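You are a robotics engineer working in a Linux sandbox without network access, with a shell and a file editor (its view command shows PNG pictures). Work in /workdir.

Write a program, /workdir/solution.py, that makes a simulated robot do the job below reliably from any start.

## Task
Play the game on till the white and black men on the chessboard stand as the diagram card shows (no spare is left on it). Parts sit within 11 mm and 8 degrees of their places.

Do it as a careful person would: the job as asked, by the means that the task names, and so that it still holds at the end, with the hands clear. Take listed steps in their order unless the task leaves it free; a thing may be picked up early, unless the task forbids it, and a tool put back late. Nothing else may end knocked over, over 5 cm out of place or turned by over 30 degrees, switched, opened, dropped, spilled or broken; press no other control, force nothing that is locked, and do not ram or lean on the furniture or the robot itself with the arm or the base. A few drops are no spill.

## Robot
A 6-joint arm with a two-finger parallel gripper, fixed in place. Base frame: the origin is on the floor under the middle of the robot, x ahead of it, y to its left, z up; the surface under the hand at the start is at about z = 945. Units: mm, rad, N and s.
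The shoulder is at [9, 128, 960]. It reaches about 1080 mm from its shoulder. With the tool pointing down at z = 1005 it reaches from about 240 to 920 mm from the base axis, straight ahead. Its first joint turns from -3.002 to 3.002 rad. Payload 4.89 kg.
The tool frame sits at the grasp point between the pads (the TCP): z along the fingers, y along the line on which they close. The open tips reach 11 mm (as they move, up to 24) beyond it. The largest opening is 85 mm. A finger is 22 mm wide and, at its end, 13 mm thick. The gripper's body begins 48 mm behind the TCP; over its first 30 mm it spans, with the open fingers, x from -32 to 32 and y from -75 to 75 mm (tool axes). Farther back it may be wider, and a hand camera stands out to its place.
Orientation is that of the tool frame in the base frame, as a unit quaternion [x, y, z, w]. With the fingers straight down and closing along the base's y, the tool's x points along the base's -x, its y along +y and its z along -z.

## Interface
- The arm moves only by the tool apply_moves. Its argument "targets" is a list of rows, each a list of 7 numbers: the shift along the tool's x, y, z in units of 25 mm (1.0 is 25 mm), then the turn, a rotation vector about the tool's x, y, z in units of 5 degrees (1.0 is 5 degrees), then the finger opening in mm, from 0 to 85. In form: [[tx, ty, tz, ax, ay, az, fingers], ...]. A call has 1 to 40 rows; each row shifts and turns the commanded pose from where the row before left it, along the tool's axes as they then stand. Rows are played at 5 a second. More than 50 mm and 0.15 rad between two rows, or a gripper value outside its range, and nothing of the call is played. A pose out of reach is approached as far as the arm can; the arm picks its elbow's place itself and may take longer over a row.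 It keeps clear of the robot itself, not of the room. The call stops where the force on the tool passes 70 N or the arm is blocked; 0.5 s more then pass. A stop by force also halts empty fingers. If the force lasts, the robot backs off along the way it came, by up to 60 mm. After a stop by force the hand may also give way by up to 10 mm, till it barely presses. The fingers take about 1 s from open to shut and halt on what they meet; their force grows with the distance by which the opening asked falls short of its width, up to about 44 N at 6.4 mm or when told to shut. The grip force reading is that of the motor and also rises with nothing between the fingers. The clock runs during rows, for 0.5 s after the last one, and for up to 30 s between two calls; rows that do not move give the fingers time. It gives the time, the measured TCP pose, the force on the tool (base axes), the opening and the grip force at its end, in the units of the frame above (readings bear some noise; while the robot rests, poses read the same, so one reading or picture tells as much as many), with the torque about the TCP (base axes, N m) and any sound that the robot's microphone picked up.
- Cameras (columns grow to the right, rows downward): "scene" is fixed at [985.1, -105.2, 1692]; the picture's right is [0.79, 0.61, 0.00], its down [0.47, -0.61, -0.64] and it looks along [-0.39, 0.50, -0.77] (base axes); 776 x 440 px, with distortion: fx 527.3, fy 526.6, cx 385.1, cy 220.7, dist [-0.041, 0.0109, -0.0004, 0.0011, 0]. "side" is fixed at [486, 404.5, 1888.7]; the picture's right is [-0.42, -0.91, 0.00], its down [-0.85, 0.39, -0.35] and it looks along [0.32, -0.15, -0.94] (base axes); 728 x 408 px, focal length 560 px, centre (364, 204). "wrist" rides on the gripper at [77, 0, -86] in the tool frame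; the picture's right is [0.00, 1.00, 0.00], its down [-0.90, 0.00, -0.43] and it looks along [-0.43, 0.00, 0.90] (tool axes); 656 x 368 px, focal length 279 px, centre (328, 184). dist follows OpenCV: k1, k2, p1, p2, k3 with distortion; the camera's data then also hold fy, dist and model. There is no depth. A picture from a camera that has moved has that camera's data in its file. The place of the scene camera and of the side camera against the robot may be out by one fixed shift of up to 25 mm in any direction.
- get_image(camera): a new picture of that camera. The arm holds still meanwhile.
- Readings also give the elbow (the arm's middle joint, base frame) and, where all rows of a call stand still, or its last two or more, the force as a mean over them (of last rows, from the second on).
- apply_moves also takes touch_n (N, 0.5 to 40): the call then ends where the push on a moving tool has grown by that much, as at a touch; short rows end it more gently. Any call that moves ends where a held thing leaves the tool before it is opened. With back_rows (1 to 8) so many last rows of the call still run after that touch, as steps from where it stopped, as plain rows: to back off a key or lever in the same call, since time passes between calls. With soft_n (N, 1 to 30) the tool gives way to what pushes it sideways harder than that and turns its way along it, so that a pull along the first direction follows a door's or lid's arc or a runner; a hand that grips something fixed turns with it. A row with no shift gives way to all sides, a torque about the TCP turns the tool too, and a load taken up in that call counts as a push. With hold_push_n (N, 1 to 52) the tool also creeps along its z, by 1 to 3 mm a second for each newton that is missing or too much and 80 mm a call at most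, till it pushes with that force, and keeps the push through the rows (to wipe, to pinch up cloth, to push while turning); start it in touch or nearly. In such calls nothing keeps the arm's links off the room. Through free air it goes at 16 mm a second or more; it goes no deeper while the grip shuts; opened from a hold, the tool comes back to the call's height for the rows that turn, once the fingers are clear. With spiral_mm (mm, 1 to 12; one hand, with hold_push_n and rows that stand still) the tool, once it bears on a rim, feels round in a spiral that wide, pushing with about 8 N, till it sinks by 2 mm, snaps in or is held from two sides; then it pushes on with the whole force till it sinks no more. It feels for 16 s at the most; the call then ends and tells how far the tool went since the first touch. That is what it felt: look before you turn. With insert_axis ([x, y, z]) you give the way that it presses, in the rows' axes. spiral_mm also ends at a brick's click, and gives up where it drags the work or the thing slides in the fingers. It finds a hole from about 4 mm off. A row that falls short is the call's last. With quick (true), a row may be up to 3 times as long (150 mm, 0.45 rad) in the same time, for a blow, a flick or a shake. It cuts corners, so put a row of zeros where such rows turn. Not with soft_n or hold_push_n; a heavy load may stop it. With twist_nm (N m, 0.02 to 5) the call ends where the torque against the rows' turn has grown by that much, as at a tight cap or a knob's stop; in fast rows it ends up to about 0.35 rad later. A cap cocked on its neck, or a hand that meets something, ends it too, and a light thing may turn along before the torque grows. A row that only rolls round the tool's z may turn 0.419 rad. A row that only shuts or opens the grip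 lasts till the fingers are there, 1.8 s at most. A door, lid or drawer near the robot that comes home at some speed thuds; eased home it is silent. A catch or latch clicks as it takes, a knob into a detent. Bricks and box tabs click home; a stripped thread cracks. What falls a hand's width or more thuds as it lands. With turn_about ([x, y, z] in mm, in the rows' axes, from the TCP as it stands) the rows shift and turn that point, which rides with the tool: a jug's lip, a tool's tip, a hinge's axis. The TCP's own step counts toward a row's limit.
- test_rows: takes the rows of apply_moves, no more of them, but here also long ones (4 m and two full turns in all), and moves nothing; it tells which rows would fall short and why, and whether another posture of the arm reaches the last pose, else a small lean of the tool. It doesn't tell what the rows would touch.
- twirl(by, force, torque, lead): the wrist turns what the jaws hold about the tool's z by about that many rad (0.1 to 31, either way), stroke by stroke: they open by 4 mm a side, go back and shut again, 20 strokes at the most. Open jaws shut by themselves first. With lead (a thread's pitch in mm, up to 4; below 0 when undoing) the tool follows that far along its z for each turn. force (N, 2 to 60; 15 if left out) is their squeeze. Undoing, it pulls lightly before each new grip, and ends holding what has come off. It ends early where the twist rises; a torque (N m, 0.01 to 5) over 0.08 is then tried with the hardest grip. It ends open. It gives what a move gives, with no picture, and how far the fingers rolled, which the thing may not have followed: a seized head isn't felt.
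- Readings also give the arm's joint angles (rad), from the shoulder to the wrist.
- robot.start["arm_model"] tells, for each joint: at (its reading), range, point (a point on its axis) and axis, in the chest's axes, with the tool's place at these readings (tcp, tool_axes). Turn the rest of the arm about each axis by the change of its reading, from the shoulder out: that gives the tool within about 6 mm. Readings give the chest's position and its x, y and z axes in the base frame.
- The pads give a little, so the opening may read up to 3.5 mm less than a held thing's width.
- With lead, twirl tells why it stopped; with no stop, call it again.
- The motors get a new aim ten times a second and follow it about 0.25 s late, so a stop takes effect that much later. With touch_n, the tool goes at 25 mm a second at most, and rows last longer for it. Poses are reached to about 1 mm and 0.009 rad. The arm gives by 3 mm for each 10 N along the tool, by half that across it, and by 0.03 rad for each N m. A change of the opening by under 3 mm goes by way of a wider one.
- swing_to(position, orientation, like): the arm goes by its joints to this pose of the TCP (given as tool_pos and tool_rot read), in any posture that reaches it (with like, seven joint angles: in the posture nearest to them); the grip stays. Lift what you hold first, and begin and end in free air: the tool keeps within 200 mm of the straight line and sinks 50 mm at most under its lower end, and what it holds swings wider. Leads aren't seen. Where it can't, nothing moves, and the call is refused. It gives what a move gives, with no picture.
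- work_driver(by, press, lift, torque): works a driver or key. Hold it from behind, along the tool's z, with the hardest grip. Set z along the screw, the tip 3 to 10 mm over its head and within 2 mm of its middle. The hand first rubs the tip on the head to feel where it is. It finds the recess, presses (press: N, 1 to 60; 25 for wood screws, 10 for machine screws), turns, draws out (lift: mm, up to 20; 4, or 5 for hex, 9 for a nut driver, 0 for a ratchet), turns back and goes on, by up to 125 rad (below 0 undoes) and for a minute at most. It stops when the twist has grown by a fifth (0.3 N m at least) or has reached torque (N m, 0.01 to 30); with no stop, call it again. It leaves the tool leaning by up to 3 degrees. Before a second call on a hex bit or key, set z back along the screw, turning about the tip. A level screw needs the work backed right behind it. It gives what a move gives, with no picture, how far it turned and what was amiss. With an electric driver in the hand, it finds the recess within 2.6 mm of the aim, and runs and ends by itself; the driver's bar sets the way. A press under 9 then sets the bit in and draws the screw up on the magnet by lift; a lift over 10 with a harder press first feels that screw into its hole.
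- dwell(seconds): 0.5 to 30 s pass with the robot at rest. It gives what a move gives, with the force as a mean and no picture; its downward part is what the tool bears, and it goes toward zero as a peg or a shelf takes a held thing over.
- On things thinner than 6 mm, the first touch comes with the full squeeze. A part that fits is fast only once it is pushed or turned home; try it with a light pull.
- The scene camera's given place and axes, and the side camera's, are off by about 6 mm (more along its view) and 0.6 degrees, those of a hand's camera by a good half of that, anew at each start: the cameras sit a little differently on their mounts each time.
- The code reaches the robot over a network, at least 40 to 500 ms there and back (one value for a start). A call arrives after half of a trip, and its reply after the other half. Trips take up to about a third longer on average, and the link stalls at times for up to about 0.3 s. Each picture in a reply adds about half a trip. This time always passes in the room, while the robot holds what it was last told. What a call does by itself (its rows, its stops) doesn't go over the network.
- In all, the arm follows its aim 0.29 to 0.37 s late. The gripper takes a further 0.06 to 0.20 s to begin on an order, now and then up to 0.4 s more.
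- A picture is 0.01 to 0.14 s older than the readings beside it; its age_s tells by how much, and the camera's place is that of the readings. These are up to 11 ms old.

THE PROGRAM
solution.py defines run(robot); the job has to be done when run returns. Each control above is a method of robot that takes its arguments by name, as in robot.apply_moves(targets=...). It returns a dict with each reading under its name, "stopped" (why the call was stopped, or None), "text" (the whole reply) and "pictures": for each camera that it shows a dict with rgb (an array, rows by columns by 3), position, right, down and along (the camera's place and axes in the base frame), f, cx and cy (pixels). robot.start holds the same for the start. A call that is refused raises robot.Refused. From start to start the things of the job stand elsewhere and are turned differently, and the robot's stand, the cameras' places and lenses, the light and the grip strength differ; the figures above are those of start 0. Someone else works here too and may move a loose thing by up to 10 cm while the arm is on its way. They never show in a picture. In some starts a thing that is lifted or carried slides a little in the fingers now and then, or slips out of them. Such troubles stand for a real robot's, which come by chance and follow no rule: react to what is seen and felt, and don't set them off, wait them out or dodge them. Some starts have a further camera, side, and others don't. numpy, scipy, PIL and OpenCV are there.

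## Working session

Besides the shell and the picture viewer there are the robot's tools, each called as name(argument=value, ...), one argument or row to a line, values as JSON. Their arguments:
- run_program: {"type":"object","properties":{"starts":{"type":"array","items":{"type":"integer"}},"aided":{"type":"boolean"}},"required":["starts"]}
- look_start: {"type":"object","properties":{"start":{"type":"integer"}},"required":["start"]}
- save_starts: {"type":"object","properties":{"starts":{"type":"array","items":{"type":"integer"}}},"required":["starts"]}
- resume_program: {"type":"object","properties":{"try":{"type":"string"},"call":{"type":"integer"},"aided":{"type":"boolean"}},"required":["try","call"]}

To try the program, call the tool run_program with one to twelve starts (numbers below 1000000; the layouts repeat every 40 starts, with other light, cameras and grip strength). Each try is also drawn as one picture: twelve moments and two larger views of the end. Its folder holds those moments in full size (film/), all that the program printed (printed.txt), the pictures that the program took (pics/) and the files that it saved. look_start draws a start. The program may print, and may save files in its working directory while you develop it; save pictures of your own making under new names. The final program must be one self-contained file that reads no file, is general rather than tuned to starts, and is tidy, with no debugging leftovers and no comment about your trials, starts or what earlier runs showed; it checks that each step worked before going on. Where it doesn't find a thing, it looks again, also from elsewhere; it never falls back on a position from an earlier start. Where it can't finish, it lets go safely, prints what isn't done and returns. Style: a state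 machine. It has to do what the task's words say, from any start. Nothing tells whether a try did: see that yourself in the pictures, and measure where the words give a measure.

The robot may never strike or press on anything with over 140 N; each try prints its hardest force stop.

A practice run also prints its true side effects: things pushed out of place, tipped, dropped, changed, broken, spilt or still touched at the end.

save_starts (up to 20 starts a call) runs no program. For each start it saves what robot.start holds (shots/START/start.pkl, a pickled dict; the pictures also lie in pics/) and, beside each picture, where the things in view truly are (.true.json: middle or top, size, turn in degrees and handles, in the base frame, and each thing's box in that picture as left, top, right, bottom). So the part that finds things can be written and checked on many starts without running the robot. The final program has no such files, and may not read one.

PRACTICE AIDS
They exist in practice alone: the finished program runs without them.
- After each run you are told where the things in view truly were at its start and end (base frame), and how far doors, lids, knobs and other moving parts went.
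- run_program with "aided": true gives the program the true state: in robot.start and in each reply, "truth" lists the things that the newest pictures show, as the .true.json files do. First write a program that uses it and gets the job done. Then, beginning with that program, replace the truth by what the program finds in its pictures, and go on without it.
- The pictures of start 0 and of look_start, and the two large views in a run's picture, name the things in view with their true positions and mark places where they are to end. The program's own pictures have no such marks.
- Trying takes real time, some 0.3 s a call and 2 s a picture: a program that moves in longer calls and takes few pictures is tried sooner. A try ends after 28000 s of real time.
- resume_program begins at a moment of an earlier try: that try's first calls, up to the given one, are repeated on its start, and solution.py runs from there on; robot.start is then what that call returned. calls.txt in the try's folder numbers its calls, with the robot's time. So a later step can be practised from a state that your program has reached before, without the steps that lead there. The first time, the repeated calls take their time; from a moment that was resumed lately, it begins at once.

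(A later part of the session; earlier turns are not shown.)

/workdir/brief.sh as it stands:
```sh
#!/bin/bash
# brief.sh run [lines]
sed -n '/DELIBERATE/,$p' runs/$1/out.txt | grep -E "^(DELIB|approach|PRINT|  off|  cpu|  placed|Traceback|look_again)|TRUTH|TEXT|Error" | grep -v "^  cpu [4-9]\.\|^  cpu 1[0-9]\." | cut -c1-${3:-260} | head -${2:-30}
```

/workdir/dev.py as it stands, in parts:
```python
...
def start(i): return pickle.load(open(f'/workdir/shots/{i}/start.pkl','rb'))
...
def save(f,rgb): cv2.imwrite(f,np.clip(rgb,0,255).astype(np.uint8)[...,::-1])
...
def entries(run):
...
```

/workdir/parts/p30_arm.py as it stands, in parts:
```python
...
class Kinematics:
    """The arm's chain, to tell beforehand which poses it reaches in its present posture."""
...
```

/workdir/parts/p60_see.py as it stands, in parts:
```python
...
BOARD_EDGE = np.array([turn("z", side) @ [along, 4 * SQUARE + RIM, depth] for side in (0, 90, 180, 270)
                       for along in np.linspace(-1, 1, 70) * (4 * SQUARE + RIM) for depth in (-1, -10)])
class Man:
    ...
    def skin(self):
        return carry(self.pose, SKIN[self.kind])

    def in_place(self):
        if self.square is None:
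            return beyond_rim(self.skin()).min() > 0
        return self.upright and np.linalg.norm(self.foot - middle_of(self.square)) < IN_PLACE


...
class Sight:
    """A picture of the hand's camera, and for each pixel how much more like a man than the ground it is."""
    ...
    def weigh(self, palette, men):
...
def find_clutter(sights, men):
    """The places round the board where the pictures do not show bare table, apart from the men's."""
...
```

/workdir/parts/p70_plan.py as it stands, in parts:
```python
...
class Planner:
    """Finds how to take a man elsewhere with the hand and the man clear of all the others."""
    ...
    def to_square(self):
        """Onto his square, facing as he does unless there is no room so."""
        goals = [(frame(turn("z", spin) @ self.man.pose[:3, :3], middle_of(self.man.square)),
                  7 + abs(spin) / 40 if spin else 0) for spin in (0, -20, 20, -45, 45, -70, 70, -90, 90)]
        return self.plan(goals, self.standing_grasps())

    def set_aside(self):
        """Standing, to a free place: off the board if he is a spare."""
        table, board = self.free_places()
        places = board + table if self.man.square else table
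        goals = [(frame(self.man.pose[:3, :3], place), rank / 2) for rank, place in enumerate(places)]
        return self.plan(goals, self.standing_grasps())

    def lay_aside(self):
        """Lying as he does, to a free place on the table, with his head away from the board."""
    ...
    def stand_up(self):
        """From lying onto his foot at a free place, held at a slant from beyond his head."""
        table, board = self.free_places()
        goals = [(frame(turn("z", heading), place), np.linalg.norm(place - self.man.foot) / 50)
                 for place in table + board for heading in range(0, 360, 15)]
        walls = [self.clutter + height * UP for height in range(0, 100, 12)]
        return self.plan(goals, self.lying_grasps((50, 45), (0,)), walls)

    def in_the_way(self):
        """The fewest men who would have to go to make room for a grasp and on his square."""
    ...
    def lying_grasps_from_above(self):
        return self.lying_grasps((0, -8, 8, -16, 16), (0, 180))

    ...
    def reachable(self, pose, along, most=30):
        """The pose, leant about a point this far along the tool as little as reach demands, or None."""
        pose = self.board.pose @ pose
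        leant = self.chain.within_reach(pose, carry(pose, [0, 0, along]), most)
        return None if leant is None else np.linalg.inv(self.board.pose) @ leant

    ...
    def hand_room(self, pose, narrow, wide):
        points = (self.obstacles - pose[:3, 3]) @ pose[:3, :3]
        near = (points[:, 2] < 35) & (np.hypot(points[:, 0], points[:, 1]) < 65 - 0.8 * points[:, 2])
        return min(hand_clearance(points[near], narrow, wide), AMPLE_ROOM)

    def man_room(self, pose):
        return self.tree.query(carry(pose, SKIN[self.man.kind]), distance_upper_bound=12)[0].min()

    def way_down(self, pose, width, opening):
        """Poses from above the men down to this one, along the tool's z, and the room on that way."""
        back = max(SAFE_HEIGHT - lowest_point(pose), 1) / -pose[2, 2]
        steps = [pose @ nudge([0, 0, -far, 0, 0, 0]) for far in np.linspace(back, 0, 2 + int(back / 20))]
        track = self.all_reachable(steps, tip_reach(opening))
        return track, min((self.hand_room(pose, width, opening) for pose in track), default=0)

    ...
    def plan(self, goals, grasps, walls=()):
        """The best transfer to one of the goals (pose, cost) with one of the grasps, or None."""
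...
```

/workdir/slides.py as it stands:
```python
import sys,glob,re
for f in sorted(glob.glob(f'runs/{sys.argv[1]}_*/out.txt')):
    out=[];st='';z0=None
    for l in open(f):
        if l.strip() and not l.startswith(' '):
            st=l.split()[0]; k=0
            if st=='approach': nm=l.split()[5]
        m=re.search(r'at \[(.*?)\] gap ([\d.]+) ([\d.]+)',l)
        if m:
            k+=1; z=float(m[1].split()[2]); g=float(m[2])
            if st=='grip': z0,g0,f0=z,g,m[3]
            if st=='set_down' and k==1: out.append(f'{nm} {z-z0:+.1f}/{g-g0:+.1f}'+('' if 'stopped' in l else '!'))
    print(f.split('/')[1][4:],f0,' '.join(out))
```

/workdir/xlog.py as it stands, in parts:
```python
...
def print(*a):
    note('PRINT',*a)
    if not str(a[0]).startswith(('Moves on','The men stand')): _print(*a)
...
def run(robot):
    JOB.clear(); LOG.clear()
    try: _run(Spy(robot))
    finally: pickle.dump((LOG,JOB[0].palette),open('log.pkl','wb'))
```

run_program(
  starts=[1003,1005,1007,1008,1009,1015,1017,1019,1022,1023,1024,1025],
)

```text
start 1003: the program ran to its end; ended at 270 s after 104 calls; force stops 0; side effects: none; picture: runs/015_start1003/film.png
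truly, at the start (base frame, mm): chess rook middle [552.0, 113.0, 999.0], turned -163.0 degrees; chess knight middle [579.0, 88.0, 1001.0], turned 105.0 degrees; chess bishop middle [609.0, 59.0, 1002.0], turned 136.0 degrees; chess queen middle [636.0, 33.0, 1006.0], turned -141.0 degrees; chess king middle [665.0, 6.0, 1011.0], turned -92.0 degrees; chess bishop middle [693.0, -22.0, 1002.0], turned 36.0 degrees; chess rook middle [749.0, -76.0, 999.0], turned -115.0 degrees; chess pawn middle [580.0, 143.0, 993.0], turned -119.0 degrees; chess pawn middle [608.0, 114.0, 993.0], turned 139.0 degrees; chess pawn middle [636.0, 87.0, 993.0], turned -47.0 degrees; chess pawn middle [722.0, 5.0, 993.0], turned 146.0 degrees; chess pawn middle [747.0, -21.0, 993.0], turned 45.0 degrees; chess pawn middle [777.0, -49.0, 993.0], turned -180.0 degrees; chess knight middle [749.0, 33.0, 1001.0], turned 15.0 degrees; chess pawn middle [719.0, 116.0, 993.0], turned -71.0 degrees; chess pawn middle [747.0, 88.0, 993.0], turned 13.0 degrees
truly, at the end (base frame, mm): chess rook middle [552.0, 113.0, 999.0], turned -163.0 degrees; chess knight middle [662.0, 116.0, 1001.0], turned 105.0 degrees; chess bishop middle [609.0, 59.0, 1002.0], turned 136.0 degrees; chess queen middle [636.0, 33.0, 1006.0], turned -141.0 degrees; chess king middle [721.0, -50.0, 1011.0], turned -92.0 degrees; chess bishop middle [692.0, 32.0, 1002.0], turned 36.0 degrees; chess rook middle [693.0, -22.0, 999.0], turned -115.0 degrees; chess pawn middle [580.0, 143.0, 993.0], turned -119.0 degrees; chess pawn middle [608.0, 114.0, 993.0], turned 139.0 degrees; chess pawn middle [636.0, 87.0, 993.0], turned -47.0 degrees; chess pawn middle [722.0, 5.0, 993.0], turned 146.0 degrees; chess pawn middle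 [747.0, -21.0, 993.0], turned 45.0 degrees; chess pawn middle [777.0, -49.0, 993.0], turned -180.0 degrees; chess knight middle [749.0, 33.0, 1001.0], turned 15.0 degrees; chess pawn middle [719.0, 116.0, 993.0], turned -71.0 degrees; chess pawn middle [747.0, 88.0, 993.0], turned 13.0 degrees

start 1005: the program ran to its end; ended at 275 s after 104 calls; force stops 0; side effects: none; picture: runs/015_start1005/film.png
truly, at the start (base frame, mm): chess rook middle [517.0, 290.0, 999.0], turned -163.0 degrees; chess knight middle [543.0, 265.0, 1001.0], turned 105.0 degrees; chess bishop middle [574.0, 235.0, 1002.0], turned 136.0 degrees; chess queen middle [601.0, 210.0, 1006.0], turned -141.0 degrees; chess king middle [629.0, 183.0, 1011.0], turned -92.0 degrees; chess bishop middle [658.0, 155.0, 1002.0], turned 36.0 degrees; chess rook middle [713.0, 101.0, 999.0], turned -115.0 degrees; chess pawn middle [544.0, 320.0, 993.0], turned -119.0 degrees; chess pawn middle [573.0, 290.0, 993.0], turned 139.0 degrees; chess pawn middle [601.0, 264.0, 993.0], turned -47.0 degrees; chess pawn middle [686.0, 181.0, 993.0], turned 146.0 degrees; chess pawn middle [712.0, 155.0, 993.0], turned 45.0 degrees; chess pawn middle [741.0, 128.0, 993.0], turned -180.0 degrees; chess knight middle [714.0, 210.0, 1001.0], turned 15.0 degrees; chess pawn middle [684.0, 293.0, 993.0], turned -71.0 degrees; chess pawn middle [711.0, 265.0, 993.0], turned 13.0 degrees
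truly, at the end (base frame, mm): chess rook middle [517.0, 290.0, 999.0], turned -163.0 degrees; chess knight middle [626.0, 292.0, 1001.0], turned 105.0 degrees; chess bishop middle [574.0, 235.0, 1002.0], turned 136.0 degrees; chess queen middle [601.0, 210.0, 1006.0], turned -141.0 degrees; chess king middle [684.0, 128.0, 1011.0], turned -92.0 degrees; chess bishop middle [656.0, 209.0, 1002.0], turned 36.0 degrees; chess rook middle [657.0, 154.0, 999.0], turned -115.0 degrees; chess pawn middle [544.0, 320.0, 993.0], turned -119.0 degrees; chess pawn middle [573.0, 290.0, 993.0], turned 139.0 degrees; chess pawn middle [601.0, 264.0, 993.0], turned -47.0 degrees; chess pawn middle [686.0, 181.0, 993.0], turned 146.0 degrees; chess pawn middle [712.0, 155.0, 993.0], turned 45.0 degrees; chess pawn middle [741.0, 128.0, 993.0], turned -180.0 degrees; chess knight middle [714.0, 210.0, 1001.0], turned 15.0 degrees; chess pawn middle [684.0, 293.0, 993.0], turned -71.0 degrees; chess pawn middle [711.0, 265.0, 993.0], turned 13.0 degrees

start 1007: the program ran to its end; ended at 280 s after 104 calls; force stops 0; side effects: none; picture: runs/015_start1007/film.png
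truly, at the start (base frame, mm): chess rook middle [517.0, 219.0, 999.0], turned -163.0 degrees; chess knight middle [543.0, 195.0, 1001.0], turned 105.0 degrees; chess bishop middle [574.0, 165.0, 1002.0], turned 136.0 degrees; chess queen middle [601.0, 139.0, 1006.0], turned -141.0 degrees; chess king middle [629.0, 112.0, 1011.0], turned -92.0 degrees; chess bishop middle [658.0, 84.0, 1002.0], turned 36.0 degrees; chess rook middle [713.0, 30.0, 999.0], turned -115.0 degrees; chess pawn middle [544.0, 249.0, 993.0], turned -119.0 degrees; chess pawn middle [573.0, 220.0, 993.0], turned 139.0 degrees; chess pawn middle [601.0, 193.0, 993.0], turned -47.0 degrees; chess pawn middle [686.0, 111.0, 993.0], turned 146.0 degrees; chess pawn middle [712.0, 85.0, 993.0], turned 45.0 degrees; chess pawn middle [741.0, 57.0, 993.0], turned -180.0 degrees; chess knight middle [714.0, 139.0, 1001.0], turned 15.0 degrees; chess pawn middle [684.0, 222.0, 993.0], turned -71.0 degrees; chess pawn middle [711.0, 194.0, 993.0], turned 13.0 degrees
truly, at the end (base frame, mm): chess rook middle [517.0, 219.0, 999.0], turned -163.0 degrees; chess knight middle [627.0, 223.0, 1001.0], turned 105.0 degrees; chess bishop middle [574.0, 165.0, 1002.0], turned 136.0 degrees; chess queen middle [601.0, 139.0, 1006.0], turned -141.0 degrees; chess king middle [687.0, 58.0, 1011.0], turned -92.0 degrees; chess bishop middle [657.0, 138.0, 1002.0], turned 35.0 degrees; chess rook middle [660.0, 83.0, 999.0], turned -115.0 degrees; chess pawn middle [544.0, 249.0, 993.0], turned -119.0 degrees; chess pawn middle [573.0, 220.0, 993.0], turned 139.0 degrees; chess pawn middle [601.0, 193.0, 993.0], turned -47.0 degrees; chess pawn middle [686.0, 111.0, 993.0], turned 146.0 degrees; chess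 pawn middle [712.0, 85.0, 993.0], turned 45.0 degrees; chess pawn middle [741.0, 57.0, 993.0], turned -180.0 degrees; chess knight middle [714.0, 139.0, 1001.0], turned 15.0 degrees; chess pawn middle [684.0, 222.0, 993.0], turned -71.0 degrees; chess pawn middle [711.0, 194.0, 993.0], turned 13.0 degrees

start 1008: the program ran to its end; ended at 264 s after 104 calls; force stops 0; side effects: none; picture: runs/015_start1008/film.png
truly, at the start (base frame, mm): chess rook middle [517.0, 219.0, 999.0], turned -163.0 degrees; chess knight middle [543.0, 194.0, 1001.0], turned 105.0 degrees; chess bishop middle [574.0, 164.0, 1002.0], turned 136.0 degrees; chess queen middle [601.0, 139.0, 1006.0], turned -141.0 degrees; chess king middle [629.0, 112.0, 1011.0], turned -92.0 degrees; chess bishop middle [658.0, 84.0, 1002.0], turned 36.0 degrees; chess rook middle [713.0, 30.0, 999.0], turned -115.0 degrees; chess pawn middle [544.0, 249.0, 993.0], turned -119.0 degrees; chess pawn middle [573.0, 219.0, 993.0], turned 139.0 degrees; chess pawn middle [601.0, 193.0, 993.0], turned -47.0 degrees; chess pawn middle [686.0, 110.0, 993.0], turned 146.0 degrees; chess pawn middle [712.0, 84.0, 993.0], turned 45.0 degrees; chess pawn middle [741.0, 57.0, 993.0], turned -180.0 degrees; chess knight middle [714.0, 139.0, 1001.0], turned 15.0 degrees; chess pawn middle [684.0, 222.0, 993.0], turned -71.0 degrees; chess pawn middle [711.0, 194.0, 993.0], turned 13.0 degrees
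truly, at the end (base frame, mm): chess rook middle [517.0, 219.0, 999.0], turned -163.0 degrees; chess knight middle [627.0, 223.0, 1001.0], turned 105.0 degrees; chess bishop middle [574.0, 164.0, 1002.0], turned 136.0 degrees; chess queen middle [601.0, 139.0, 1006.0], turned -141.0 degrees; chess king middle [686.0, 57.0, 1011.0], turned -92.0 degrees; chess bishop middle [656.0, 139.0, 1002.0], turned 36.0 degrees; chess rook middle [659.0, 82.0, 999.0], turned -115.0 degrees; chess pawn middle [544.0, 249.0, 993.0], turned -119.0 degrees; chess pawn middle [573.0, 219.0, 993.0], turned 139.0 degrees; chess pawn middle [601.0, 193.0, 993.0], turned -47.0 degrees; chess pawn middle [686.0, 110.0, 993.0], turned 146.0 degrees; chess pawn middle [712.0, 84.0, 993.0], turned 45.0 degrees; chess pawn middle [741.0, 57.0, 993.0], turned -180.0 degrees; chess knight middle [714.0, 139.0, 1001.0], turned 15.0 degrees; chess pawn middle [684.0, 222.0, 993.0], turned -71.0 degrees; chess pawn middle [711.0, 194.0, 993.0], turned 13.0 degrees

start 1009: the program ran to its end; ended at 281 s after 104 calls; force stops 0; side effects: none; picture: runs/015_start1009/film.png
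truly, at the start (base frame, mm): chess rook middle [517.0, 149.0, 999.0], turned -163.0 degrees; chess knight middle [543.0, 124.0, 1001.0], turned 105.0 degrees; chess bishop middle [574.0, 94.0, 1002.0], turned 136.0 degrees; chess queen middle [601.0, 68.0, 1006.0], turned -141.0 degrees; chess king middle [629.0, 42.0, 1011.0], turned -92.0 degrees; chess bishop middle [658.0, 13.0, 1002.0], turned 36.0 degrees; chess rook middle [713.0, -41.0, 999.0], turned -115.0 degrees; chess pawn middle [544.0, 178.0, 993.0], turned -119.0 degrees; chess pawn middle [573.0, 149.0, 993.0], turned 139.0 degrees; chess pawn middle [601.0, 122.0, 993.0], turned -47.0 degrees; chess pawn middle [686.0, 40.0, 993.0], turned 146.0 degrees; chess pawn middle [712.0, 14.0, 993.0], turned 45.0 degrees; chess pawn middle [741.0, -13.0, 993.0], turned -180.0 degrees; chess knight middle [714.0, 69.0, 1001.0], turned 15.0 degrees; chess pawn middle [684.0, 152.0, 993.0], turned -71.0 degrees; chess pawn middle [711.0, 123.0, 993.0], turned 13.0 degrees
truly, at the end (base frame, mm): chess rook middle [517.0, 149.0, 999.0], turned -163.0 degrees; chess knight middle [626.0, 152.0, 1001.0], turned 105.0 degrees; chess bishop middle [574.0, 94.0, 1002.0], turned 136.0 degrees; chess queen middle [601.0, 68.0, 1006.0], turned -141.0 degrees; chess king middle [684.0, -15.0, 1011.0], turned -92.0 degrees; chess bishop middle [657.0, 67.0, 1002.0], turned 35.0 degrees; chess rook middle [661.0, 14.0, 999.0], turned -116.0 degrees; chess pawn middle [544.0, 178.0, 993.0], turned -119.0 degrees; chess pawn middle [573.0, 149.0, 993.0], turned 139.0 degrees; chess pawn middle [601.0, 122.0, 993.0], turned -47.0 degrees; chess pawn middle [686.0, 40.0, 993.0], turned 146.0 degrees; chess pawn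 middle [712.0, 14.0, 993.0], turned 45.0 degrees; chess pawn middle [741.0, -13.0, 993.0], turned -180.0 degrees; chess knight middle [714.0, 69.0, 1001.0], turned 15.0 degrees; chess pawn middle [684.0, 152.0, 993.0], turned -71.0 degrees; chess pawn middle [711.0, 123.0, 993.0], turned 13.0 degrees

start 1015: the program ran to its end; ended at 280 s after 104 calls; force stops 0; side effects: none; picture: runs/015_start1015/film.png
truly, at the start (base frame, mm): chess rook middle [552.0, 113.0, 999.0], turned -163.0 degrees; chess knight middle [579.0, 88.0, 1001.0], turned 105.0 degrees; chess bishop middle [609.0, 58.0, 1002.0], turned 136.0 degrees; chess queen middle [637.0, 32.0, 1006.0], turned -141.0 degrees; chess king middle [665.0, 6.0, 1011.0], turned -92.0 degrees; chess bishop middle [693.0, -22.0, 1002.0], turned 36.0 degrees; chess rook middle [749.0, -76.0, 999.0], turned -115.0 degrees; chess pawn middle [580.0, 143.0, 993.0], turned -119.0 degrees; chess pawn middle [608.0, 113.0, 993.0], turned 139.0 degrees; chess pawn middle [636.0, 87.0, 993.0], turned -47.0 degrees; chess pawn middle [722.0, 4.0, 993.0], turned 146.0 degrees; chess pawn middle [747.0, -22.0, 993.0], turned 45.0 degrees; chess pawn middle [777.0, -49.0, 993.0], turned -180.0 degrees; chess knight middle [749.0, 33.0, 1001.0], turned 15.0 degrees; chess pawn middle [719.0, 116.0, 993.0], turned -71.0 degrees; chess pawn middle [747.0, 88.0, 993.0], turned 13.0 degrees
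truly, at the end (base frame, mm): chess rook middle [552.0, 113.0, 999.0], turned -163.0 degrees; chess knight middle [662.0, 116.0, 1001.0], turned 105.0 degrees; chess bishop middle [609.0, 58.0, 1002.0], turned 136.0 degrees; chess queen middle [637.0, 32.0, 1006.0], turned -141.0 degrees; chess king middle [721.0, -50.0, 1011.0], turned -92.0 degrees; chess bishop middle [691.0, 32.0, 1002.0], turned 24.0 degrees; chess rook middle [694.0, -22.0, 999.0], turned -115.0 degrees; chess pawn middle [580.0, 143.0, 993.0], turned -119.0 degrees; chess pawn middle [608.0, 113.0, 993.0], turned 139.0 degrees; chess pawn middle [636.0, 87.0, 993.0], turned -47.0 degrees; chess pawn middle [722.0, 4.0, 993.0], turned 146.0 degrees; chess pawn middle [747.0, -22.0, 993.0], turned 45.0 degrees; chess pawn middle [777.0, -49.0, 993.0], turned -180.0 degrees; chess knight middle [749.0, 33.0, 1001.0], turned 15.0 degrees; chess pawn middle [719.0, 116.0, 993.0], turned -71.0 degrees; chess pawn middle [747.0, 88.0, 993.0], turned 13.0 degrees

start 1017: the program ran to its end; ended at 266 s after 104 calls; force stops 0; side effects: none; picture: runs/015_start1017/film.png
truly, at the start (base frame, mm): chess rook middle [552.0, 184.0, 999.0], turned -163.0 degrees; chess knight middle [579.0, 159.0, 1001.0], turned 105.0 degrees; chess bishop middle [609.0, 129.0, 1002.0], turned 136.0 degrees; chess queen middle [636.0, 103.0, 1006.0], turned -141.0 degrees; chess king middle [665.0, 77.0, 1011.0], turned -92.0 degrees; chess bishop middle [693.0, 49.0, 1002.0], turned 36.0 degrees; chess rook middle [749.0, -5.0, 999.0], turned -115.0 degrees; chess pawn middle [580.0, 213.0, 993.0], turned -119.0 degrees; chess pawn middle [608.0, 184.0, 993.0], turned 139.0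 degrees; chess pawn middle [636.0, 158.0, 993.0], turned -47.0 degrees; chess pawn middle [722.0, 75.0, 993.0], turned 146.0 degrees; chess pawn middle [747.0, 49.0, 993.0], turned 45.0 degrees; chess pawn middle [777.0, 22.0, 993.0], turned -180.0 degrees; chess knight middle [749.0, 104.0, 1001.0], turned 15.0 degrees; chess pawn middle [719.0, 187.0, 993.0], turned -71.0 degrees; chess pawn middle [747.0, 159.0, 993.0], turned 13.0 degrees
truly, at the end (base frame, mm): chess rook middle [552.0, 184.0, 999.0], turned -163.0 degrees; chess knight middle [662.0, 188.0, 1001.0], turned 106.0 degrees; chess bishop middle [609.0, 129.0, 1002.0], turned 136.0 degrees; chess queen middle [636.0, 103.0, 1006.0], turned -141.0 degrees; chess king middle [720.0, 21.0, 1011.0], turned -92.0 degrees; chess bishop middle [691.0, 105.0, 1002.0], turned 36.0 degrees; chess rook middle [693.0, 49.0, 999.0], turned -116.0 degrees; chess pawn middle [580.0, 213.0, 993.0], turned -119.0 degrees; chess pawn middle [608.0, 184.0, 993.0], turned 139.0 degrees; chess pawn middle [636.0, 158.0, 993.0], turned -47.0 degrees; chess pawn middle [722.0, 75.0, 993.0], turned 146.0 degrees; chess pawn middle [747.0, 49.0, 993.0], turned 45.0 degrees; chess pawn middle [777.0, 22.0, 993.0], turned -180.0 degrees; chess knight middle [749.0, 104.0, 1001.0], turned 15.0 degrees; chess pawn middle [719.0, 187.0, 993.0], turned -71.0 degrees; chess pawn middle [747.0, 159.0, 993.0], turned 13.0 degrees

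start 1019: the program ran to its end; ended at 262 s after 104 calls; force stops 0; side effects: none; picture: runs/015_start1019/film.png
truly, at the start (base frame, mm): chess rook middle [446.0, 149.0, 999.0], turned -163.0 degrees; chess knight middle [473.0, 124.0, 1001.0], turned 105.0 degrees; chess bishop middle [503.0, 94.0, 1002.0], turned 136.0 degrees; chess queen middle [530.0, 68.0, 1006.0], turned -141.0 degrees; chess king middle [558.0, 42.0, 1011.0], turned -92.0 degrees; chess bishop middle [587.0, 13.0, 1002.0], turned 36.0 degrees; chess rook middle [643.0, -41.0, 999.0], turned -115.0 degrees; chess pawn middle [474.0, 178.0, 993.0], turned -119.0 degrees; chess pawn middle [502.0, 149.0, 993.0], turned 139.0 degrees; chess pawn middle [530.0, 122.0, 993.0], turned -47.0 degrees; chess pawn middle [616.0, 40.0, 993.0], turned 146.0 degrees; chess pawn middle [641.0, 14.0, 993.0], turned 45.0 degrees; chess pawn middle [670.0, -13.0, 993.0], turned -180.0 degrees; chess knight middle [643.0, 69.0, 1001.0], turned 15.0 degrees; chess pawn middle [613.0, 152.0, 993.0], turned -71.0 degrees; chess pawn middle [641.0, 123.0, 993.0], turned 13.0 degrees
truly, at the end (base frame, mm): chess rook middle [446.0, 149.0, 999.0], turned -163.0 degrees; chess knight middle [557.0, 152.0, 1001.0], turned 105.0 degrees; chess bishop middle [503.0, 94.0, 1002.0], turned 136.0 degrees; chess queen middle [530.0, 68.0, 1006.0], turned -141.0 degrees; chess king middle [616.0, -14.0, 1011.0], turned -92.0 degrees; chess bishop middle [586.0, 69.0, 1002.0], turned 36.0 degrees; chess rook middle [588.0, 14.0, 999.0], turned -115.0 degrees; chess pawn middle [474.0, 178.0, 993.0], turned -119.0 degrees; chess pawn middle [502.0, 149.0, 993.0], turned 139.0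 degrees; chess pawn middle [530.0, 122.0, 993.0], turned -47.0 degrees; chess pawn middle [616.0, 40.0, 993.0], turned 146.0 degrees; chess pawn middle [641.0, 14.0, 993.0], turned 45.0 degrees; chess pawn middle [670.0, -13.0, 993.0], turned -180.0 degrees; chess knight middle [643.0, 69.0, 1001.0], turned 15.0 degrees; chess pawn middle [613.0, 152.0, 993.0], turned -71.0 degrees; chess pawn middle [641.0, 123.0, 993.0], turned 13.0 degrees

start 1022: the program ran to its end; ended at 255 s after 104 calls; force stops 0; side effects: none; picture: runs/015_start1022/film.png
truly, at the start (base frame, mm): chess rook middle [517.0, 290.0, 999.0], turned -163.0 degrees; chess knight middle [543.0, 265.0, 1001.0], turned 105.0 degrees; chess bishop middle [574.0, 235.0, 1002.0], turned 136.0 degrees; chess queen middle [601.0, 209.0, 1006.0], turned -141.0 degrees; chess king middle [629.0, 183.0, 1011.0], turned -92.0 degrees; chess bishop middle [658.0, 154.0, 1002.0], turned 36.0 degrees; chess rook middle [713.0, 100.0, 999.0], turned -115.0 degrees; chess pawn middle [544.0, 319.0, 993.0], turned -119.0 degrees; chess pawn middle [573.0, 290.0, 993.0], turned 139.0 degrees; chess pawn middle [601.0, 264.0, 993.0], turned -47.0 degrees; chess pawn middle [686.0, 181.0, 993.0], turned 146.0 degrees; chess pawn middle [712.0, 155.0, 993.0], turned 45.0 degrees; chess pawn middle [741.0, 128.0, 993.0], turned -180.0 degrees; chess knight middle [714.0, 210.0, 1001.0], turned 15.0 degrees; chess pawn middle [684.0, 293.0, 993.0], turned -71.0 degrees; chess pawn middle [711.0, 265.0, 993.0], turned 13.0 degrees
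truly, at the end (base frame, mm): chess rook middle [517.0, 290.0, 999.0], turned -163.0 degrees; chess knight middle [627.0, 293.0, 1001.0], turned 105.0 degrees; chess bishop middle [574.0, 235.0, 1002.0], turned 136.0 degrees; chess queen middle [601.0, 209.0, 1006.0], turned -141.0 degrees; chess king middle [686.0, 127.0, 1011.0], turned -92.0 degrees; chess bishop middle [658.0, 210.0, 1002.0], turned 36.0 degrees; chess rook middle [657.0, 155.0, 999.0], turned -116.0 degrees; chess pawn middle [544.0, 319.0, 993.0], turned -119.0 degrees; chess pawn middle [573.0, 290.0, 993.0], turned 139.0 degrees; chess pawn middle [601.0, 264.0, 993.0], turned -47.0 degrees; chess pawn middle [686.0, 181.0, 993.0], turned 146.0 degrees; chess pawn middle [712.0, 155.0, 993.0], turned 45.0 degrees; chess pawn middle [741.0, 128.0, 993.0], turned -180.0 degrees; chess knight middle [714.0, 210.0, 1001.0], turned 15.0 degrees; chess pawn middle [684.0, 293.0, 993.0], turned -71.0 degrees; chess pawn middle [711.0, 265.0, 993.0], turned 13.0 degrees

start 1023: the program ran to its end; ended at 267 s after 104 calls; force stops 0; side effects: none; picture: runs/015_start1023/film.png
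truly, at the start (base frame, mm): chess rook middle [446.0, 290.0, 999.0], turned -163.0 degrees; chess knight middle [473.0, 265.0, 1001.0], turned 105.0 degrees; chess bishop middle [503.0, 235.0, 1002.0], turned 136.0 degrees; chess queen middle [530.0, 209.0, 1006.0], turned -141.0 degrees; chess king middle [558.0, 183.0, 1011.0], turned -92.0 degrees; chess bishop middle [587.0, 154.0, 1002.0], turned 36.0 degrees; chess rook middle [643.0, 100.0, 999.0], turned -115.0 degrees; chess pawn middle [474.0, 319.0, 993.0], turned -119.0 degrees; chess pawn middle [502.0, 290.0, 993.0], turned 139.0 degrees; chess pawn middle [530.0, 264.0, 993.0], turned -47.0 degrees; chess pawn middle [616.0, 181.0, 993.0], turned 146.0 degrees; chess pawn middle [641.0, 155.0, 993.0], turned 45.0 degrees; chess pawn middle [670.0, 128.0, 993.0], turned -180.0 degrees; chess knight middle [643.0, 210.0, 1001.0], turned 15.0 degrees; chess pawn middle [613.0, 293.0, 993.0], turned -71.0 degrees; chess pawn middle [641.0, 265.0, 993.0], turned 13.0 degrees
truly, at the end (base frame, mm): chess rook middle [446.0, 290.0, 999.0], turned -163.0 degrees; chess knight middle [558.0, 293.0, 1001.0], turned 105.0 degrees; chess bishop middle [503.0, 235.0, 1002.0], turned 136.0 degrees; chess queen middle [530.0, 209.0, 1006.0], turned -141.0 degrees; chess king middle [616.0, 127.0, 1011.0], turned -92.0 degrees; chess bishop middle [585.0, 209.0, 1002.0], turned 36.0 degrees; chess rook middle [589.0, 154.0, 999.0], turned -115.0 degrees; chess pawn middle [474.0, 319.0, 993.0], turned -119.0 degrees; chess pawn middle [502.0, 290.0, 993.0], turned 139.0 degrees; chess pawn middle [530.0, 264.0, 993.0], turned -47.0 degrees; chess pawn middle [616.0, 181.0, 993.0], turned 146.0 degrees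; chess pawn middle [641.0, 155.0, 993.0], turned 45.0 degrees; chess pawn middle [670.0, 128.0, 993.0], turned -180.0 degrees; chess knight middle [643.0, 210.0, 1001.0], turned 15.0 degrees; chess pawn middle [613.0, 293.0, 993.0], turned -71.0 degrees; chess pawn middle [641.0, 265.0, 993.0], turned 13.0 degrees

start 1024: the program ran to its end; ended at 284 s after 104 calls; force stops 0; side effects: none; picture: runs/015_start1024/film.png
truly, at the start (base frame, mm): chess rook middle [481.0, 254.0, 999.0], turned -163.0 degrees; chess knight middle [508.0, 230.0, 1001.0], turned 105.0 degrees; chess bishop middle [539.0, 200.0, 1002.0], turned 136.0 degrees; chess queen middle [566.0, 174.0, 1006.0], turned -141.0 degrees; chess king middle [594.0, 147.0, 1011.0], turned -92.0 degrees; chess bishop middle [622.0, 119.0, 1002.0], turned 36.0 degrees; chess rook middle [678.0, 65.0, 999.0], turned -115.0 degrees; chess pawn middle [509.0, 284.0, 993.0], turned -119.0 degrees; chess pawn middle [538.0, 255.0, 993.0], turned 139.0 degrees; chess pawn middle [565.0, 228.0, 993.0], turned -47.0 degrees; chess pawn middle [651.0, 146.0, 993.0], turned 146.0 degrees; chess pawn middle [677.0, 120.0, 993.0], turned 45.0 degrees; chess pawn middle [706.0, 92.0, 993.0], turned -180.0 degrees; chess knight middle [678.0, 174.0, 1001.0], turned 15.0 degrees; chess pawn middle [649.0, 257.0, 993.0], turned -71.0 degrees; chess pawn middle [676.0, 229.0, 993.0], turned 13.0 degrees
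truly, at the end (base frame, mm): chess rook middle [481.0, 254.0, 999.0], turned -163.0 degrees; chess knight middle [590.0, 258.0, 1001.0], turned 105.0 degrees; chess bishop middle [539.0, 200.0, 1002.0], turned 136.0 degrees; chess queen middle [566.0, 174.0, 1006.0], turned -141.0 degrees; chess king middle [651.0, 92.0, 1011.0], turned -92.0 degrees; chess bishop middle [622.0, 174.0, 1002.0], turned 35.0 degrees; chess rook middle [624.0, 119.0, 999.0], turned -115.0 degrees; chess pawn middle [509.0, 284.0, 993.0], turned -119.0 degrees; chess pawn middle [538.0, 255.0, 993.0], turned 139.0 degrees; chess pawn middle [565.0, 228.0, 993.0], turned -47.0 degrees; chess pawn middle [651.0, 146.0, 993.0], turned 146.0 degrees; chess pawn middle [677.0, 120.0, 993.0], turned 45.0 degrees; chess pawn middle [706.0, 92.0, 993.0], turned -180.0 degrees; chess knight middle [678.0, 174.0, 1001.0], turned 15.0 degrees; chess pawn middle [649.0, 257.0, 993.0], turned -71.0 degrees; chess pawn middle [676.0, 229.0, 993.0], turned 13.0 degrees

start 1025: the program ran to its end; ended at 306 s after 104 calls; force stops 0; side effects: none; picture: runs/015_start1025/film.png
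truly, at the start (base frame, mm): chess rook middle [446.0, 219.0, 999.0], turned -163.0 degrees; chess knight middle [473.0, 194.0, 1001.0], turned 105.0 degrees; chess bishop middle [503.0, 164.0, 1002.0], turned 136.0 degrees; chess queen middle [530.0, 139.0, 1006.0], turned -141.0 degrees; chess king middle [558.0, 112.0, 1011.0], turned -92.0 degrees; chess bishop middle [587.0, 84.0, 1002.0], turned 36.0 degrees; chess rook middle [643.0, 30.0, 999.0], turned -115.0 degrees; chess pawn middle [474.0, 249.0, 993.0], turned -119.0 degrees; chess pawn middle [502.0, 219.0, 993.0], turned 139.0 degrees; chess pawn middle [530.0, 193.0, 993.0], turned -47.0 degrees; chess pawn middle [616.0, 110.0, 993.0], turned 146.0 degrees; chess pawn middle [641.0, 84.0, 993.0], turned 45.0 degrees; chess pawn middle [670.0, 57.0, 993.0], turned -180.0 degrees; chess knight middle [643.0, 139.0, 1001.0], turned 15.0 degrees; chess pawn middle [613.0, 222.0, 993.0], turned -71.0 degrees; chess pawn middle [641.0, 194.0, 993.0], turned 13.0 degrees
truly, at the end (base frame, mm): chess rook middle [446.0, 219.0, 999.0], turned -163.0 degrees; chess knight middle [555.0, 225.0, 1001.0], turned 105.0 degrees; chess bishop middle [503.0, 164.0, 1002.0], turned 136.0 degrees; chess queen middle [530.0, 139.0, 1006.0], turned -141.0 degrees; chess king middle [616.0, 56.0, 1011.0], turned -92.0 degrees; chess bishop middle [585.0, 139.0, 1002.0], turned 36.0 degrees; chess rook middle [585.0, 83.0, 999.0], turned -115.0 degrees; chess pawn middle [474.0, 249.0, 993.0], turned -119.0 degrees; chess pawn middle [502.0, 219.0, 993.0], turned 139.0 degrees; chess pawn middle [530.0, 193.0, 993.0], turned -47.0 degrees; chess pawn middle [616.0, 110.0, 993.0], turned 146.0 degrees; chess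 pawn middle [641.0, 84.0, 993.0], turned 45.0 degrees; chess pawn middle [670.0, 57.0, 993.0], turned -180.0 degrees; chess knight middle [643.0, 139.0, 1001.0], turned 15.0 degrees; chess pawn middle [613.0, 222.0, 993.0], turned -71.0 degrees; chess pawn middle [641.0, 194.0, 993.0], turned 13.0 degrees
```

```bash
cd /workdir && python slides.py 015; grep -h "PRINT" runs/015_*/out.txt | sort | uniq -c; grep -h placed runs/015_*/out.txt | python -c "
import sys,re,numpy as np
v=[np.linalg.norm([float(x) for x in re.findall(r'-?\d+\.\d*',l.split('[')[1])]) for l in sys.stdin]
print(len(v),np.max(v),np.mean(v))"
```

```text
start1003 23.6 f6 +0.8/-0.2 c3 +0.0/+0.0 e6 +0.0/+0.0 e2 +0.1/+0.0 e7 +0.1/+0.0 g1 +0.0/+0.0 f1 -0.2/+0.0 a6 -0.2/+0.0
start1005 28.1 f6 +0.9/+0.0 c3 -0.2/+0.0 e6 +0.0/+0.0 e2 +0.0/+0.0 e7 +0.2/+0.0 g1 +0.1/+0.0 f1 +0.0/+0.0 a6 +0.2/+0.0
start1007 35.7 f6 +0.2/+0.0 c3 +0.2/+0.0 e6 -0.3/+0.0 e2 +0.2/+0.0 e7 +0.0/+0.0 g1 +0.0/+0.0 f1 +0.1/+0.0 a6 +0.0/+0.0
start1008 20.4 f6 +2.2/-0.5 c3 -0.1/+0.0 e6 -0.2/+0.0 e2 +0.1/+0.0 e7 +0.0/+0.0 g1 +0.1/+0.0 f1 -0.1/+0.0 a6 +0.1/+0.0
start1009 34.4 f6 +0.2/+0.0 c3 +0.0/+0.0 e6 +0.0/+0.0 e2 -0.2/+0.0 e7 -0.1/+0.0 g1 -0.2/+0.0 f1 -0.2/+0.0 a6 +0.2/+0.0
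start1015 25.7 f6 +0.4/+0.0 c3 -0.1/+0.0 e6 -0.1/+0.0 e2 -0.3/-0.4 e7 -0.1/+0.0 g1 -0.1/+0.0 f1 +0.1/+0.0 a6 +0.0/+0.0
start1017 23.2 f6 +1.0/+0.0 c3 -0.2/+0.0 e6 -0.2/+0.0 e2 +0.1/+0.0 e7 +0.2/+0.0 g1 -0.1/+0.0 f1 -0.1/+0.0 a6 +0.4/+0.0
start1019 23.8 f6 +0.0/+0.0 c3 -0.2/+0.0 e6 +3.0/+0.0 e2 -0.1/+0.0 e7 -0.1/+0.0 g1 -0.3/+0.0 f1 +0.1/+0.0 a6 +0.1/+0.0
start1022 24.0 f6 +1.0/+0.0 c3 +0.0/+0.0 e6 +0.0/+0.0 e2 +0.4/+0.0 e7 +0.1/+0.0 g1 -0.4/+0.0 f1 -0.1/+0.0 a6 -0.2/+0.0
start1023 28.0 f6 -0.2/+0.0 c3 -0.2/+0.0 e6 +2.9/+0.0 e2 +0.1/+0.0 e7 +0.1/+0.0 g1 +0.1/+0.0 f1 +0.1/+0.0 a6 +0.1/+0.0
start1024 36.1 f6 +0.1/+0.0 c3 +0.2/+0.0 e6 +0.1/+0.0 e2 -0.1/+0.0 e7 -0.1/+0.0 g1 +0.2/+0.0 f1 -0.2/+0.0 a6 +0.4/+0.0
start1025 38.9 f6 -0.1/-0.1 c3 +0.0/+0.0 e6 -0.1/+0.0 e2 +0.0/+0.0 e7 +0.0/+0.0 g1 -0.2/+0.0 f1 +0.1/+0.0 a6 +0.3/+0.0
     12 PRINT Moves on the card: g8-f6, b1-c3, e7-e6, f1-e2, f8-e7, e1-g1, h1-f1, a7-a6
     12 PRINT The men stand as the card shows.
96 3.818376618407357 1.257575174428219
```

View /workdir/runs/015_start1015/film.png

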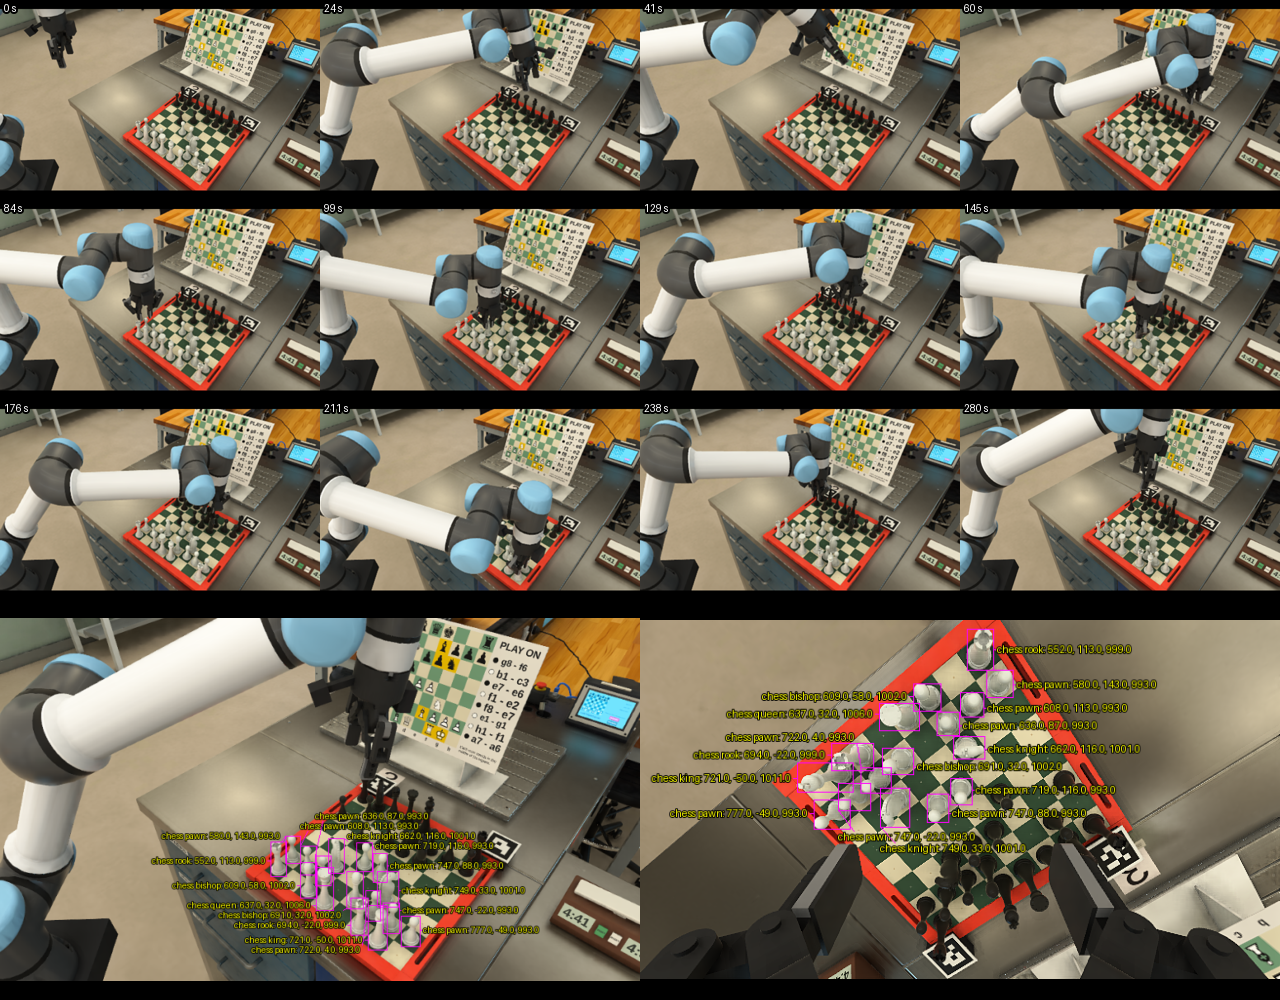

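```bash
cd /workdir && ./brief.sh 014_start2 30; echo; ./brief.sh 014_start5 20; echo; ./brief.sh 014_start4 14; echo;  ./brief.sh 014_start1 24
```

```text
DELIBERATE DROP of the white pawn for a2 at [-137.3  -90.6   74.5]
      TRUTH chess knight [446.0, 251.0, 975.0] [-158.7 -114.4   10.4] yaw 51.0 tilt 97 [951.0, 998.0]
      TRUTH chess pawn [479.0, 254.0, 1007.0] [-137.1  -89.3   42.4] yaw -122.0 tilt 1 [976.0, 1037.0]
      TRUTH chess pawn [478.0, 255.0, 993.0] [-138.5  -89.3   28.4] yaw -117.0 tilt 0 [963.0, 1023.0]
PRINT Setback: the white pawn for a2 is not in the fingers as he should be.
  off ['the white rook for a1 [131.3   2.7   0. ]', 'the white pawn for a2 [-139.   -88.9    0. ]', 'the white knight for c3 [-121.9 -114.9   15.4] lying -178'] lost []
look_again 
  off ['the white rook for a1 [131.3   2.7   0. ]', 'the white pawn for a2 [-139.   -88.9    0. ]', 'the white knight for c3 [-121.9 -114.9   15.4] lying -178'] lost []
look_again 
  off ['the white rook for a1 [131.3   2.7   0. ]', 'the white pawn for a2 [-139.   -88.9    0. ]', 'the white knight for c3 [-121.9 -114.9   15.4] lying -178'] lost []
look_again 
  off ['the white rook for a1 [131.3   2.7   0. ]', 'the white pawn for a2 [-139.   -88.9    0. ]', 'the white knight for c3 [-121.9 -114.9   15.4] lying -178'] lost []
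look_again 
PRINT Not done: the white rook for a1 is not in his place; the white pawn for a2 is not in his place; the white knight for c3 is not in his place; e7-e6 was not played; f1-e2 was not played; f8-e7 was not played; e1-g1 was not played; h1-f1 was not played; a7-

DELIBERATE DROP of the black knight for f6 at [ 95.8 137.5 151.6]
PRINT Setback: the black knight for f6 is not in the fingers as he should be.
  off ['the black pawn for g7 [90.  96.8  0. ]', 'the black pawn for h7 [138.6  93.8   0. ]', 'the black knight for f6 [110.1 121.3  15.4] lying -85'] lost []
approach the black pawn for g7 from [90.  96.8  0. ] up 1.0 to [-132.  -12.    0.] up 1.0
PRINT Setback: the black pawn for g7 has shifted.
  off ['the black pawn for g7 [87.5 96.8  0. ]', 'the black pawn for h7 [139.8  93.2   0. ]', 'the black knight for f6 [110.1 121.3  15.4] lying -85'] lost []
approach the black pawn for h7 from [139.8  93.2   0. ] up 1.0 to [-132.  -12.    0.] up 1.0
  placed the black pawn for h7 [-267.3 -108.3    0. ]
look_again 
  off ['the black pawn for g7 [87.5 96.8  0. ]', 'the black pawn for h7 [-130.7  -10.7    0. ]', 'the black knight for f6 [106.4 121.   15.4] lying -80'] lost []
look_again 
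  off ['the black pawn for g7 [87.5 96.8  0. ]', 'the black pawn for h7 [-130.7  -10.7    0. ]', 'the black knight for f6 [106.4 121.   15.4] lying -80'] lost []
look_again 
  off ['the black pawn for g7 [87.5 96.8  0. ]', 'the black pawn for h7 [-130.7  -10.7    0. ]', 'the black knight for f6 [107.9 121.2  15.4] lying -83'] lost []
look_again 
PRINT Not done: the black pawn for g7 is not in his place; the black pawn for h7 is not in his place; the black knight for f6 is not in his place; b1-c3 was not played; e7-e6 was not played; f1-e2 was not played; f8-e7 was not played; e1-g1 was not played; h1-

DELIBERATE DROP of the black knight for f6 at [ 89.5 129.5 150.4]
PRINT Setback: the black knight for f6 is not in the fingers as he should be.
  off [] lost ['the black knight for f6']
look_again 
  off [] lost ['the black knight for f6']
look_again 
  off [] lost ['the black knight for f6']
look_again 
  off [] lost ['the black knight for f6']
approach the white knight for c3 from [ -98.8 -137.3    0. ] up 1.0 to [-58.6 -58.6   0. ] up 1.0
      TRUTH chess knight [543.0, 124.0, 1002.0] [-100.9 -136.6   39.5] yaw 105.0 tilt 0 [963.0, 1040.0]
      TRUTH chess knight [628.0, 153.0, 1031.0] [-59.7 -56.8  68.5] yaw 105.0 tilt 0 [993.0, 1070.0]
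      TRUTH chess knight [626.0, 154.0, 1002.0] [-61.8 -57.5  39.5] yaw 105.0 tilt 0 [963.0, 1040.0]
      TRUTH chess knight [626.0, 154.0, 1001.0] [-61.8 -57.5  38.5] yaw 105.0 tilt 0 [963.0, 1040.0]

DELIBERATE DROP of the white knight for c3 at [ -97.  -137.6  121.8]
      TRUTH chess knight [509.0, 89.0, 1059.0] [-101.  -135.3   95.3] yaw 105.0 tilt 0 [1021.0, 1098.0]
      TRUTH chess knight [521.0, 137.0, 973.0] [-125.8  -92.5    9.3] yaw 161.0 tilt 98 [953.0, 993.0]
      TRUTH chess pawn [495.0, 196.0, 969.0] [-185.5  -68.1    5.3] yaw 173.0 tilt 110 [942.0, 996.0]
      TRUTH chess pawn [542.0, 111.0, 993.0] [-92.6 -96.6  29.3] yaw 137.0 tilt 0 [963.0, 1023.0]
PRINT Setback: the white knight for c3 is not in the fingers as he should be.
  off ['the white pawn for a2 [-114.5 -111.5   15.1] lying 112', 'the white pawn for b2 [-92.4 -97.    0. ]', 'the white knight for c3 [-107.1 -125.5   15.4] lying 116'] lost []
approach the white pawn for b2 from [-92.4 -97.    0. ] up 1.0 to [132.   0.   0.] up 1.0
      TRUTH chess pawn [541.0, 110.0, 993.0] [-92.8 -97.9  30.4] yaw 137.0 tilt 1 [963.0, 1024.0]
      TRUTH chess pawn [770.0, 24.0, 1023.0] [131.7  -0.7  60.4] yaw 137.0 tilt 1 [992.0, 1053.0]
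      TRUTH chess pawn [770.0, 25.0, 993.0] [131.   -0.   30.4] yaw 137.0 tilt 1 [963.0, 1024.0]
      TRUTH chess pawn [770.0, 25.0, 993.0] [131.   -0.   30.4] yaw 137.0 tilt 0 [963.0, 1023.0]
  placed the white pawn for b2 [229.6  97.    0. ]
approach the white knight for c3 from [-107.1 -125.5   15.4] up -0.1 to [-228.    48.    -2.6] up -0.1
      TRUTH chess knight [520.0, 339.0, 984.0] [-266.9   52.3   21.4] yaw -146.0 tilt 97 [964.0, 1003.0]
      TRUTH chess pawn [487.0, 210.0, 964.0] [-201.1  -63.5    1.4] yaw 163.0 tilt 120 [934.0, 995.0]
      TRUTH chess knight [520.0, 340.0, 955.0] [-267.6   53.    -7.6] yaw -146.0 tilt 98 [935.0, 975.0]
  placed the white knight for c3 [-169.4  106.6   -2.6]
  off ['the white pawn for a2 [-171.6  -62.2   15.1] lying -176', 'the white pawn for b2 [132.   -0.7   0. ]', 'the white knight for c3 [-229.8   46.2   -2.6] lying 168'] lost []
approach the white pawn for a2 from [-171.6  -62.2   15.1] up -0.1 to [-132.  -60.    0.] up 1.0
PRINT Setback: the white pawn for a2 has shifted.
  off ['the white pawn for a2 [-171.9  -63.5   15.1] lying -179', 'the white pawn for b2 [132.   -0.7   0. ]', 'the white knight for c3 [-229.8   46.2   -2.6] lying 168'] lost []
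approach the white pawn for a2 from [-171.9  -63.5   15.1] up -0.1 to [-132.  -60.    0.] up 1.0
PRINT Setback: the white pawn for a2 has shifted.
```

```bash
cd /workdir && ls shots | tr '\n' ' '; cat > t15.py <<'EOF'
from dev import *
import sys
def state(run,i=-1):
    es,pal=entries(run); s=int(run.split('start')[1])%40
    grp=es[i-7:len(es)+i+1]; b=es[i][2]; men=es[i][3]
    sights=[Sight(e[1],b).weigh(pal,men) for e in grp]
    return Kinematics(start(s)),b,men,sights,pal
def top(men,path,extra=[]):
    im=np.zeros((900,900,3),np.uint8)+60
    P=lambda p:(int(450+1.6*p[0]),int(450-1.6*p[1]))
    for p in BOARD_EDGE: cv2.circle(im,P(p),1,(255,0,0),-1)
    for m in men:
        for p in m.skin(): cv2.circle(im,P(p),1,(255,255,255) if m.colour=='white' else (0,200,255),-1)
    for pts in extra:
        for p in pts: cv2.circle(im,P(p),1,(0,255,0),-1)
    save(path,im)
if __name__=='__main__':
    chain,b,men,sights,pal=state(sys.argv[1]); clutter=find_clutter(sights,men)
    top(men,'v/top.png',[clutter])
    for m in men:
        if m.in_place(): continue
        P=Planner(chain,b,m,men,clutter,[]); t=time.time()
        print(m,m.foot,m.upright,'blockers',[str(x) for x in P.in_the_way()])
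        if not m.upright:
            P.plan([],[])
            for g in P.lying_grasps_from_above():
                print('   room',round(P.hand_room(g.pose,g.width,g.taking),1),'reach',P.reachable(g.pose,g.along,0) is not None, round(P.way_down(g.pose,g.width,g.taking)[1],1),'man room',round(P.man_room(m.pose),1))
            print('   ',P.stand_up() is not None,P.lay_aside() is not None,time.time()-t)
        else: print('   ',P.to_square() is not None,P.set_aside() is not None,time.time()-t)
EOF
python t15.py 014_start2; cp v/top.png v/top2.png; python t15.py 014_start5; python -c "
import cv2,numpy as np
cv2.imwrite('v/top.png',cv2.resize(np.hstack([cv2.imread('v/top2.png'),cv2.imread('v/top.png')]),None,fx=.75,fy=.75,interpolation=cv2.INTER_AREA))"
```

```text
0 1 10 11 12 13 14 15 16 17 18 19 2 20 21 22 23 24 25 26 27 28 29 3 4 5 6 7 8 9 the white rook for a1 [131.33   2.67   0.  ] True blockers ['the white knight for c3']
    False True 3.2064809799194336
the white pawn for a2 [-139.01  -88.88    0.  ] True blockers ['the white knight for c3']
    False True 3.6307287216186523
the white knight for c3 [-121.85 -114.87   15.41] False blockers ['the white pawn for a2']
   room -8.5 reach True -8.5 man room 2.9
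   room -8.5 reach True -8.5 man room 2.9
   room -9.1 reach True -9.1 man room 2.9
   room -9.1 reach True -9.1 man room 2.9
   room -4.3 reach True -4.3 man room 2.9
   room -4.3 reach True -4.3 man room 2.9
   room -13.7 reach True -13.7 man room 2.9
   room -13.7 reach True -13.7 man room 2.9
   room -2.6 reach True -2.6 man room 2.9
   room -2.6 reach True -2.6 man room 2.9
    False False 0.531458854675293
the black pawn for g7 [87.46 96.79  0.  ] True blockers ['the black knight for f6']
    False True 4.462723970413208
the black pawn for h7 [-130.67  -10.67    0.  ] True blockers []
    False True 3.0177762508392334
the black knight for f6 [106.38 121.    15.41] False blockers ['the black pawn for g7']
   room -9.1 reach True -9.1 man room 0.7
   room -9.1 reach True -9.1 man room 0.7
   room -11.9 reach True -11.9 man room 0.7
   room -11.9 reach True -11.9 man room 0.7
   room -7.5 reach True -7.5 man room 0.7
   room -7.5 reach True -7.5 man room 0.7
   room -14.0 reach False -10.4 man room 0.7
   room -14.0 reach False -10.4 man room 0.7
   room -6.5 reach True -6.5 man room 0.7
   room -6.5 reach True -6.5 man room 0.7
    False False 2.4292988777160645
```

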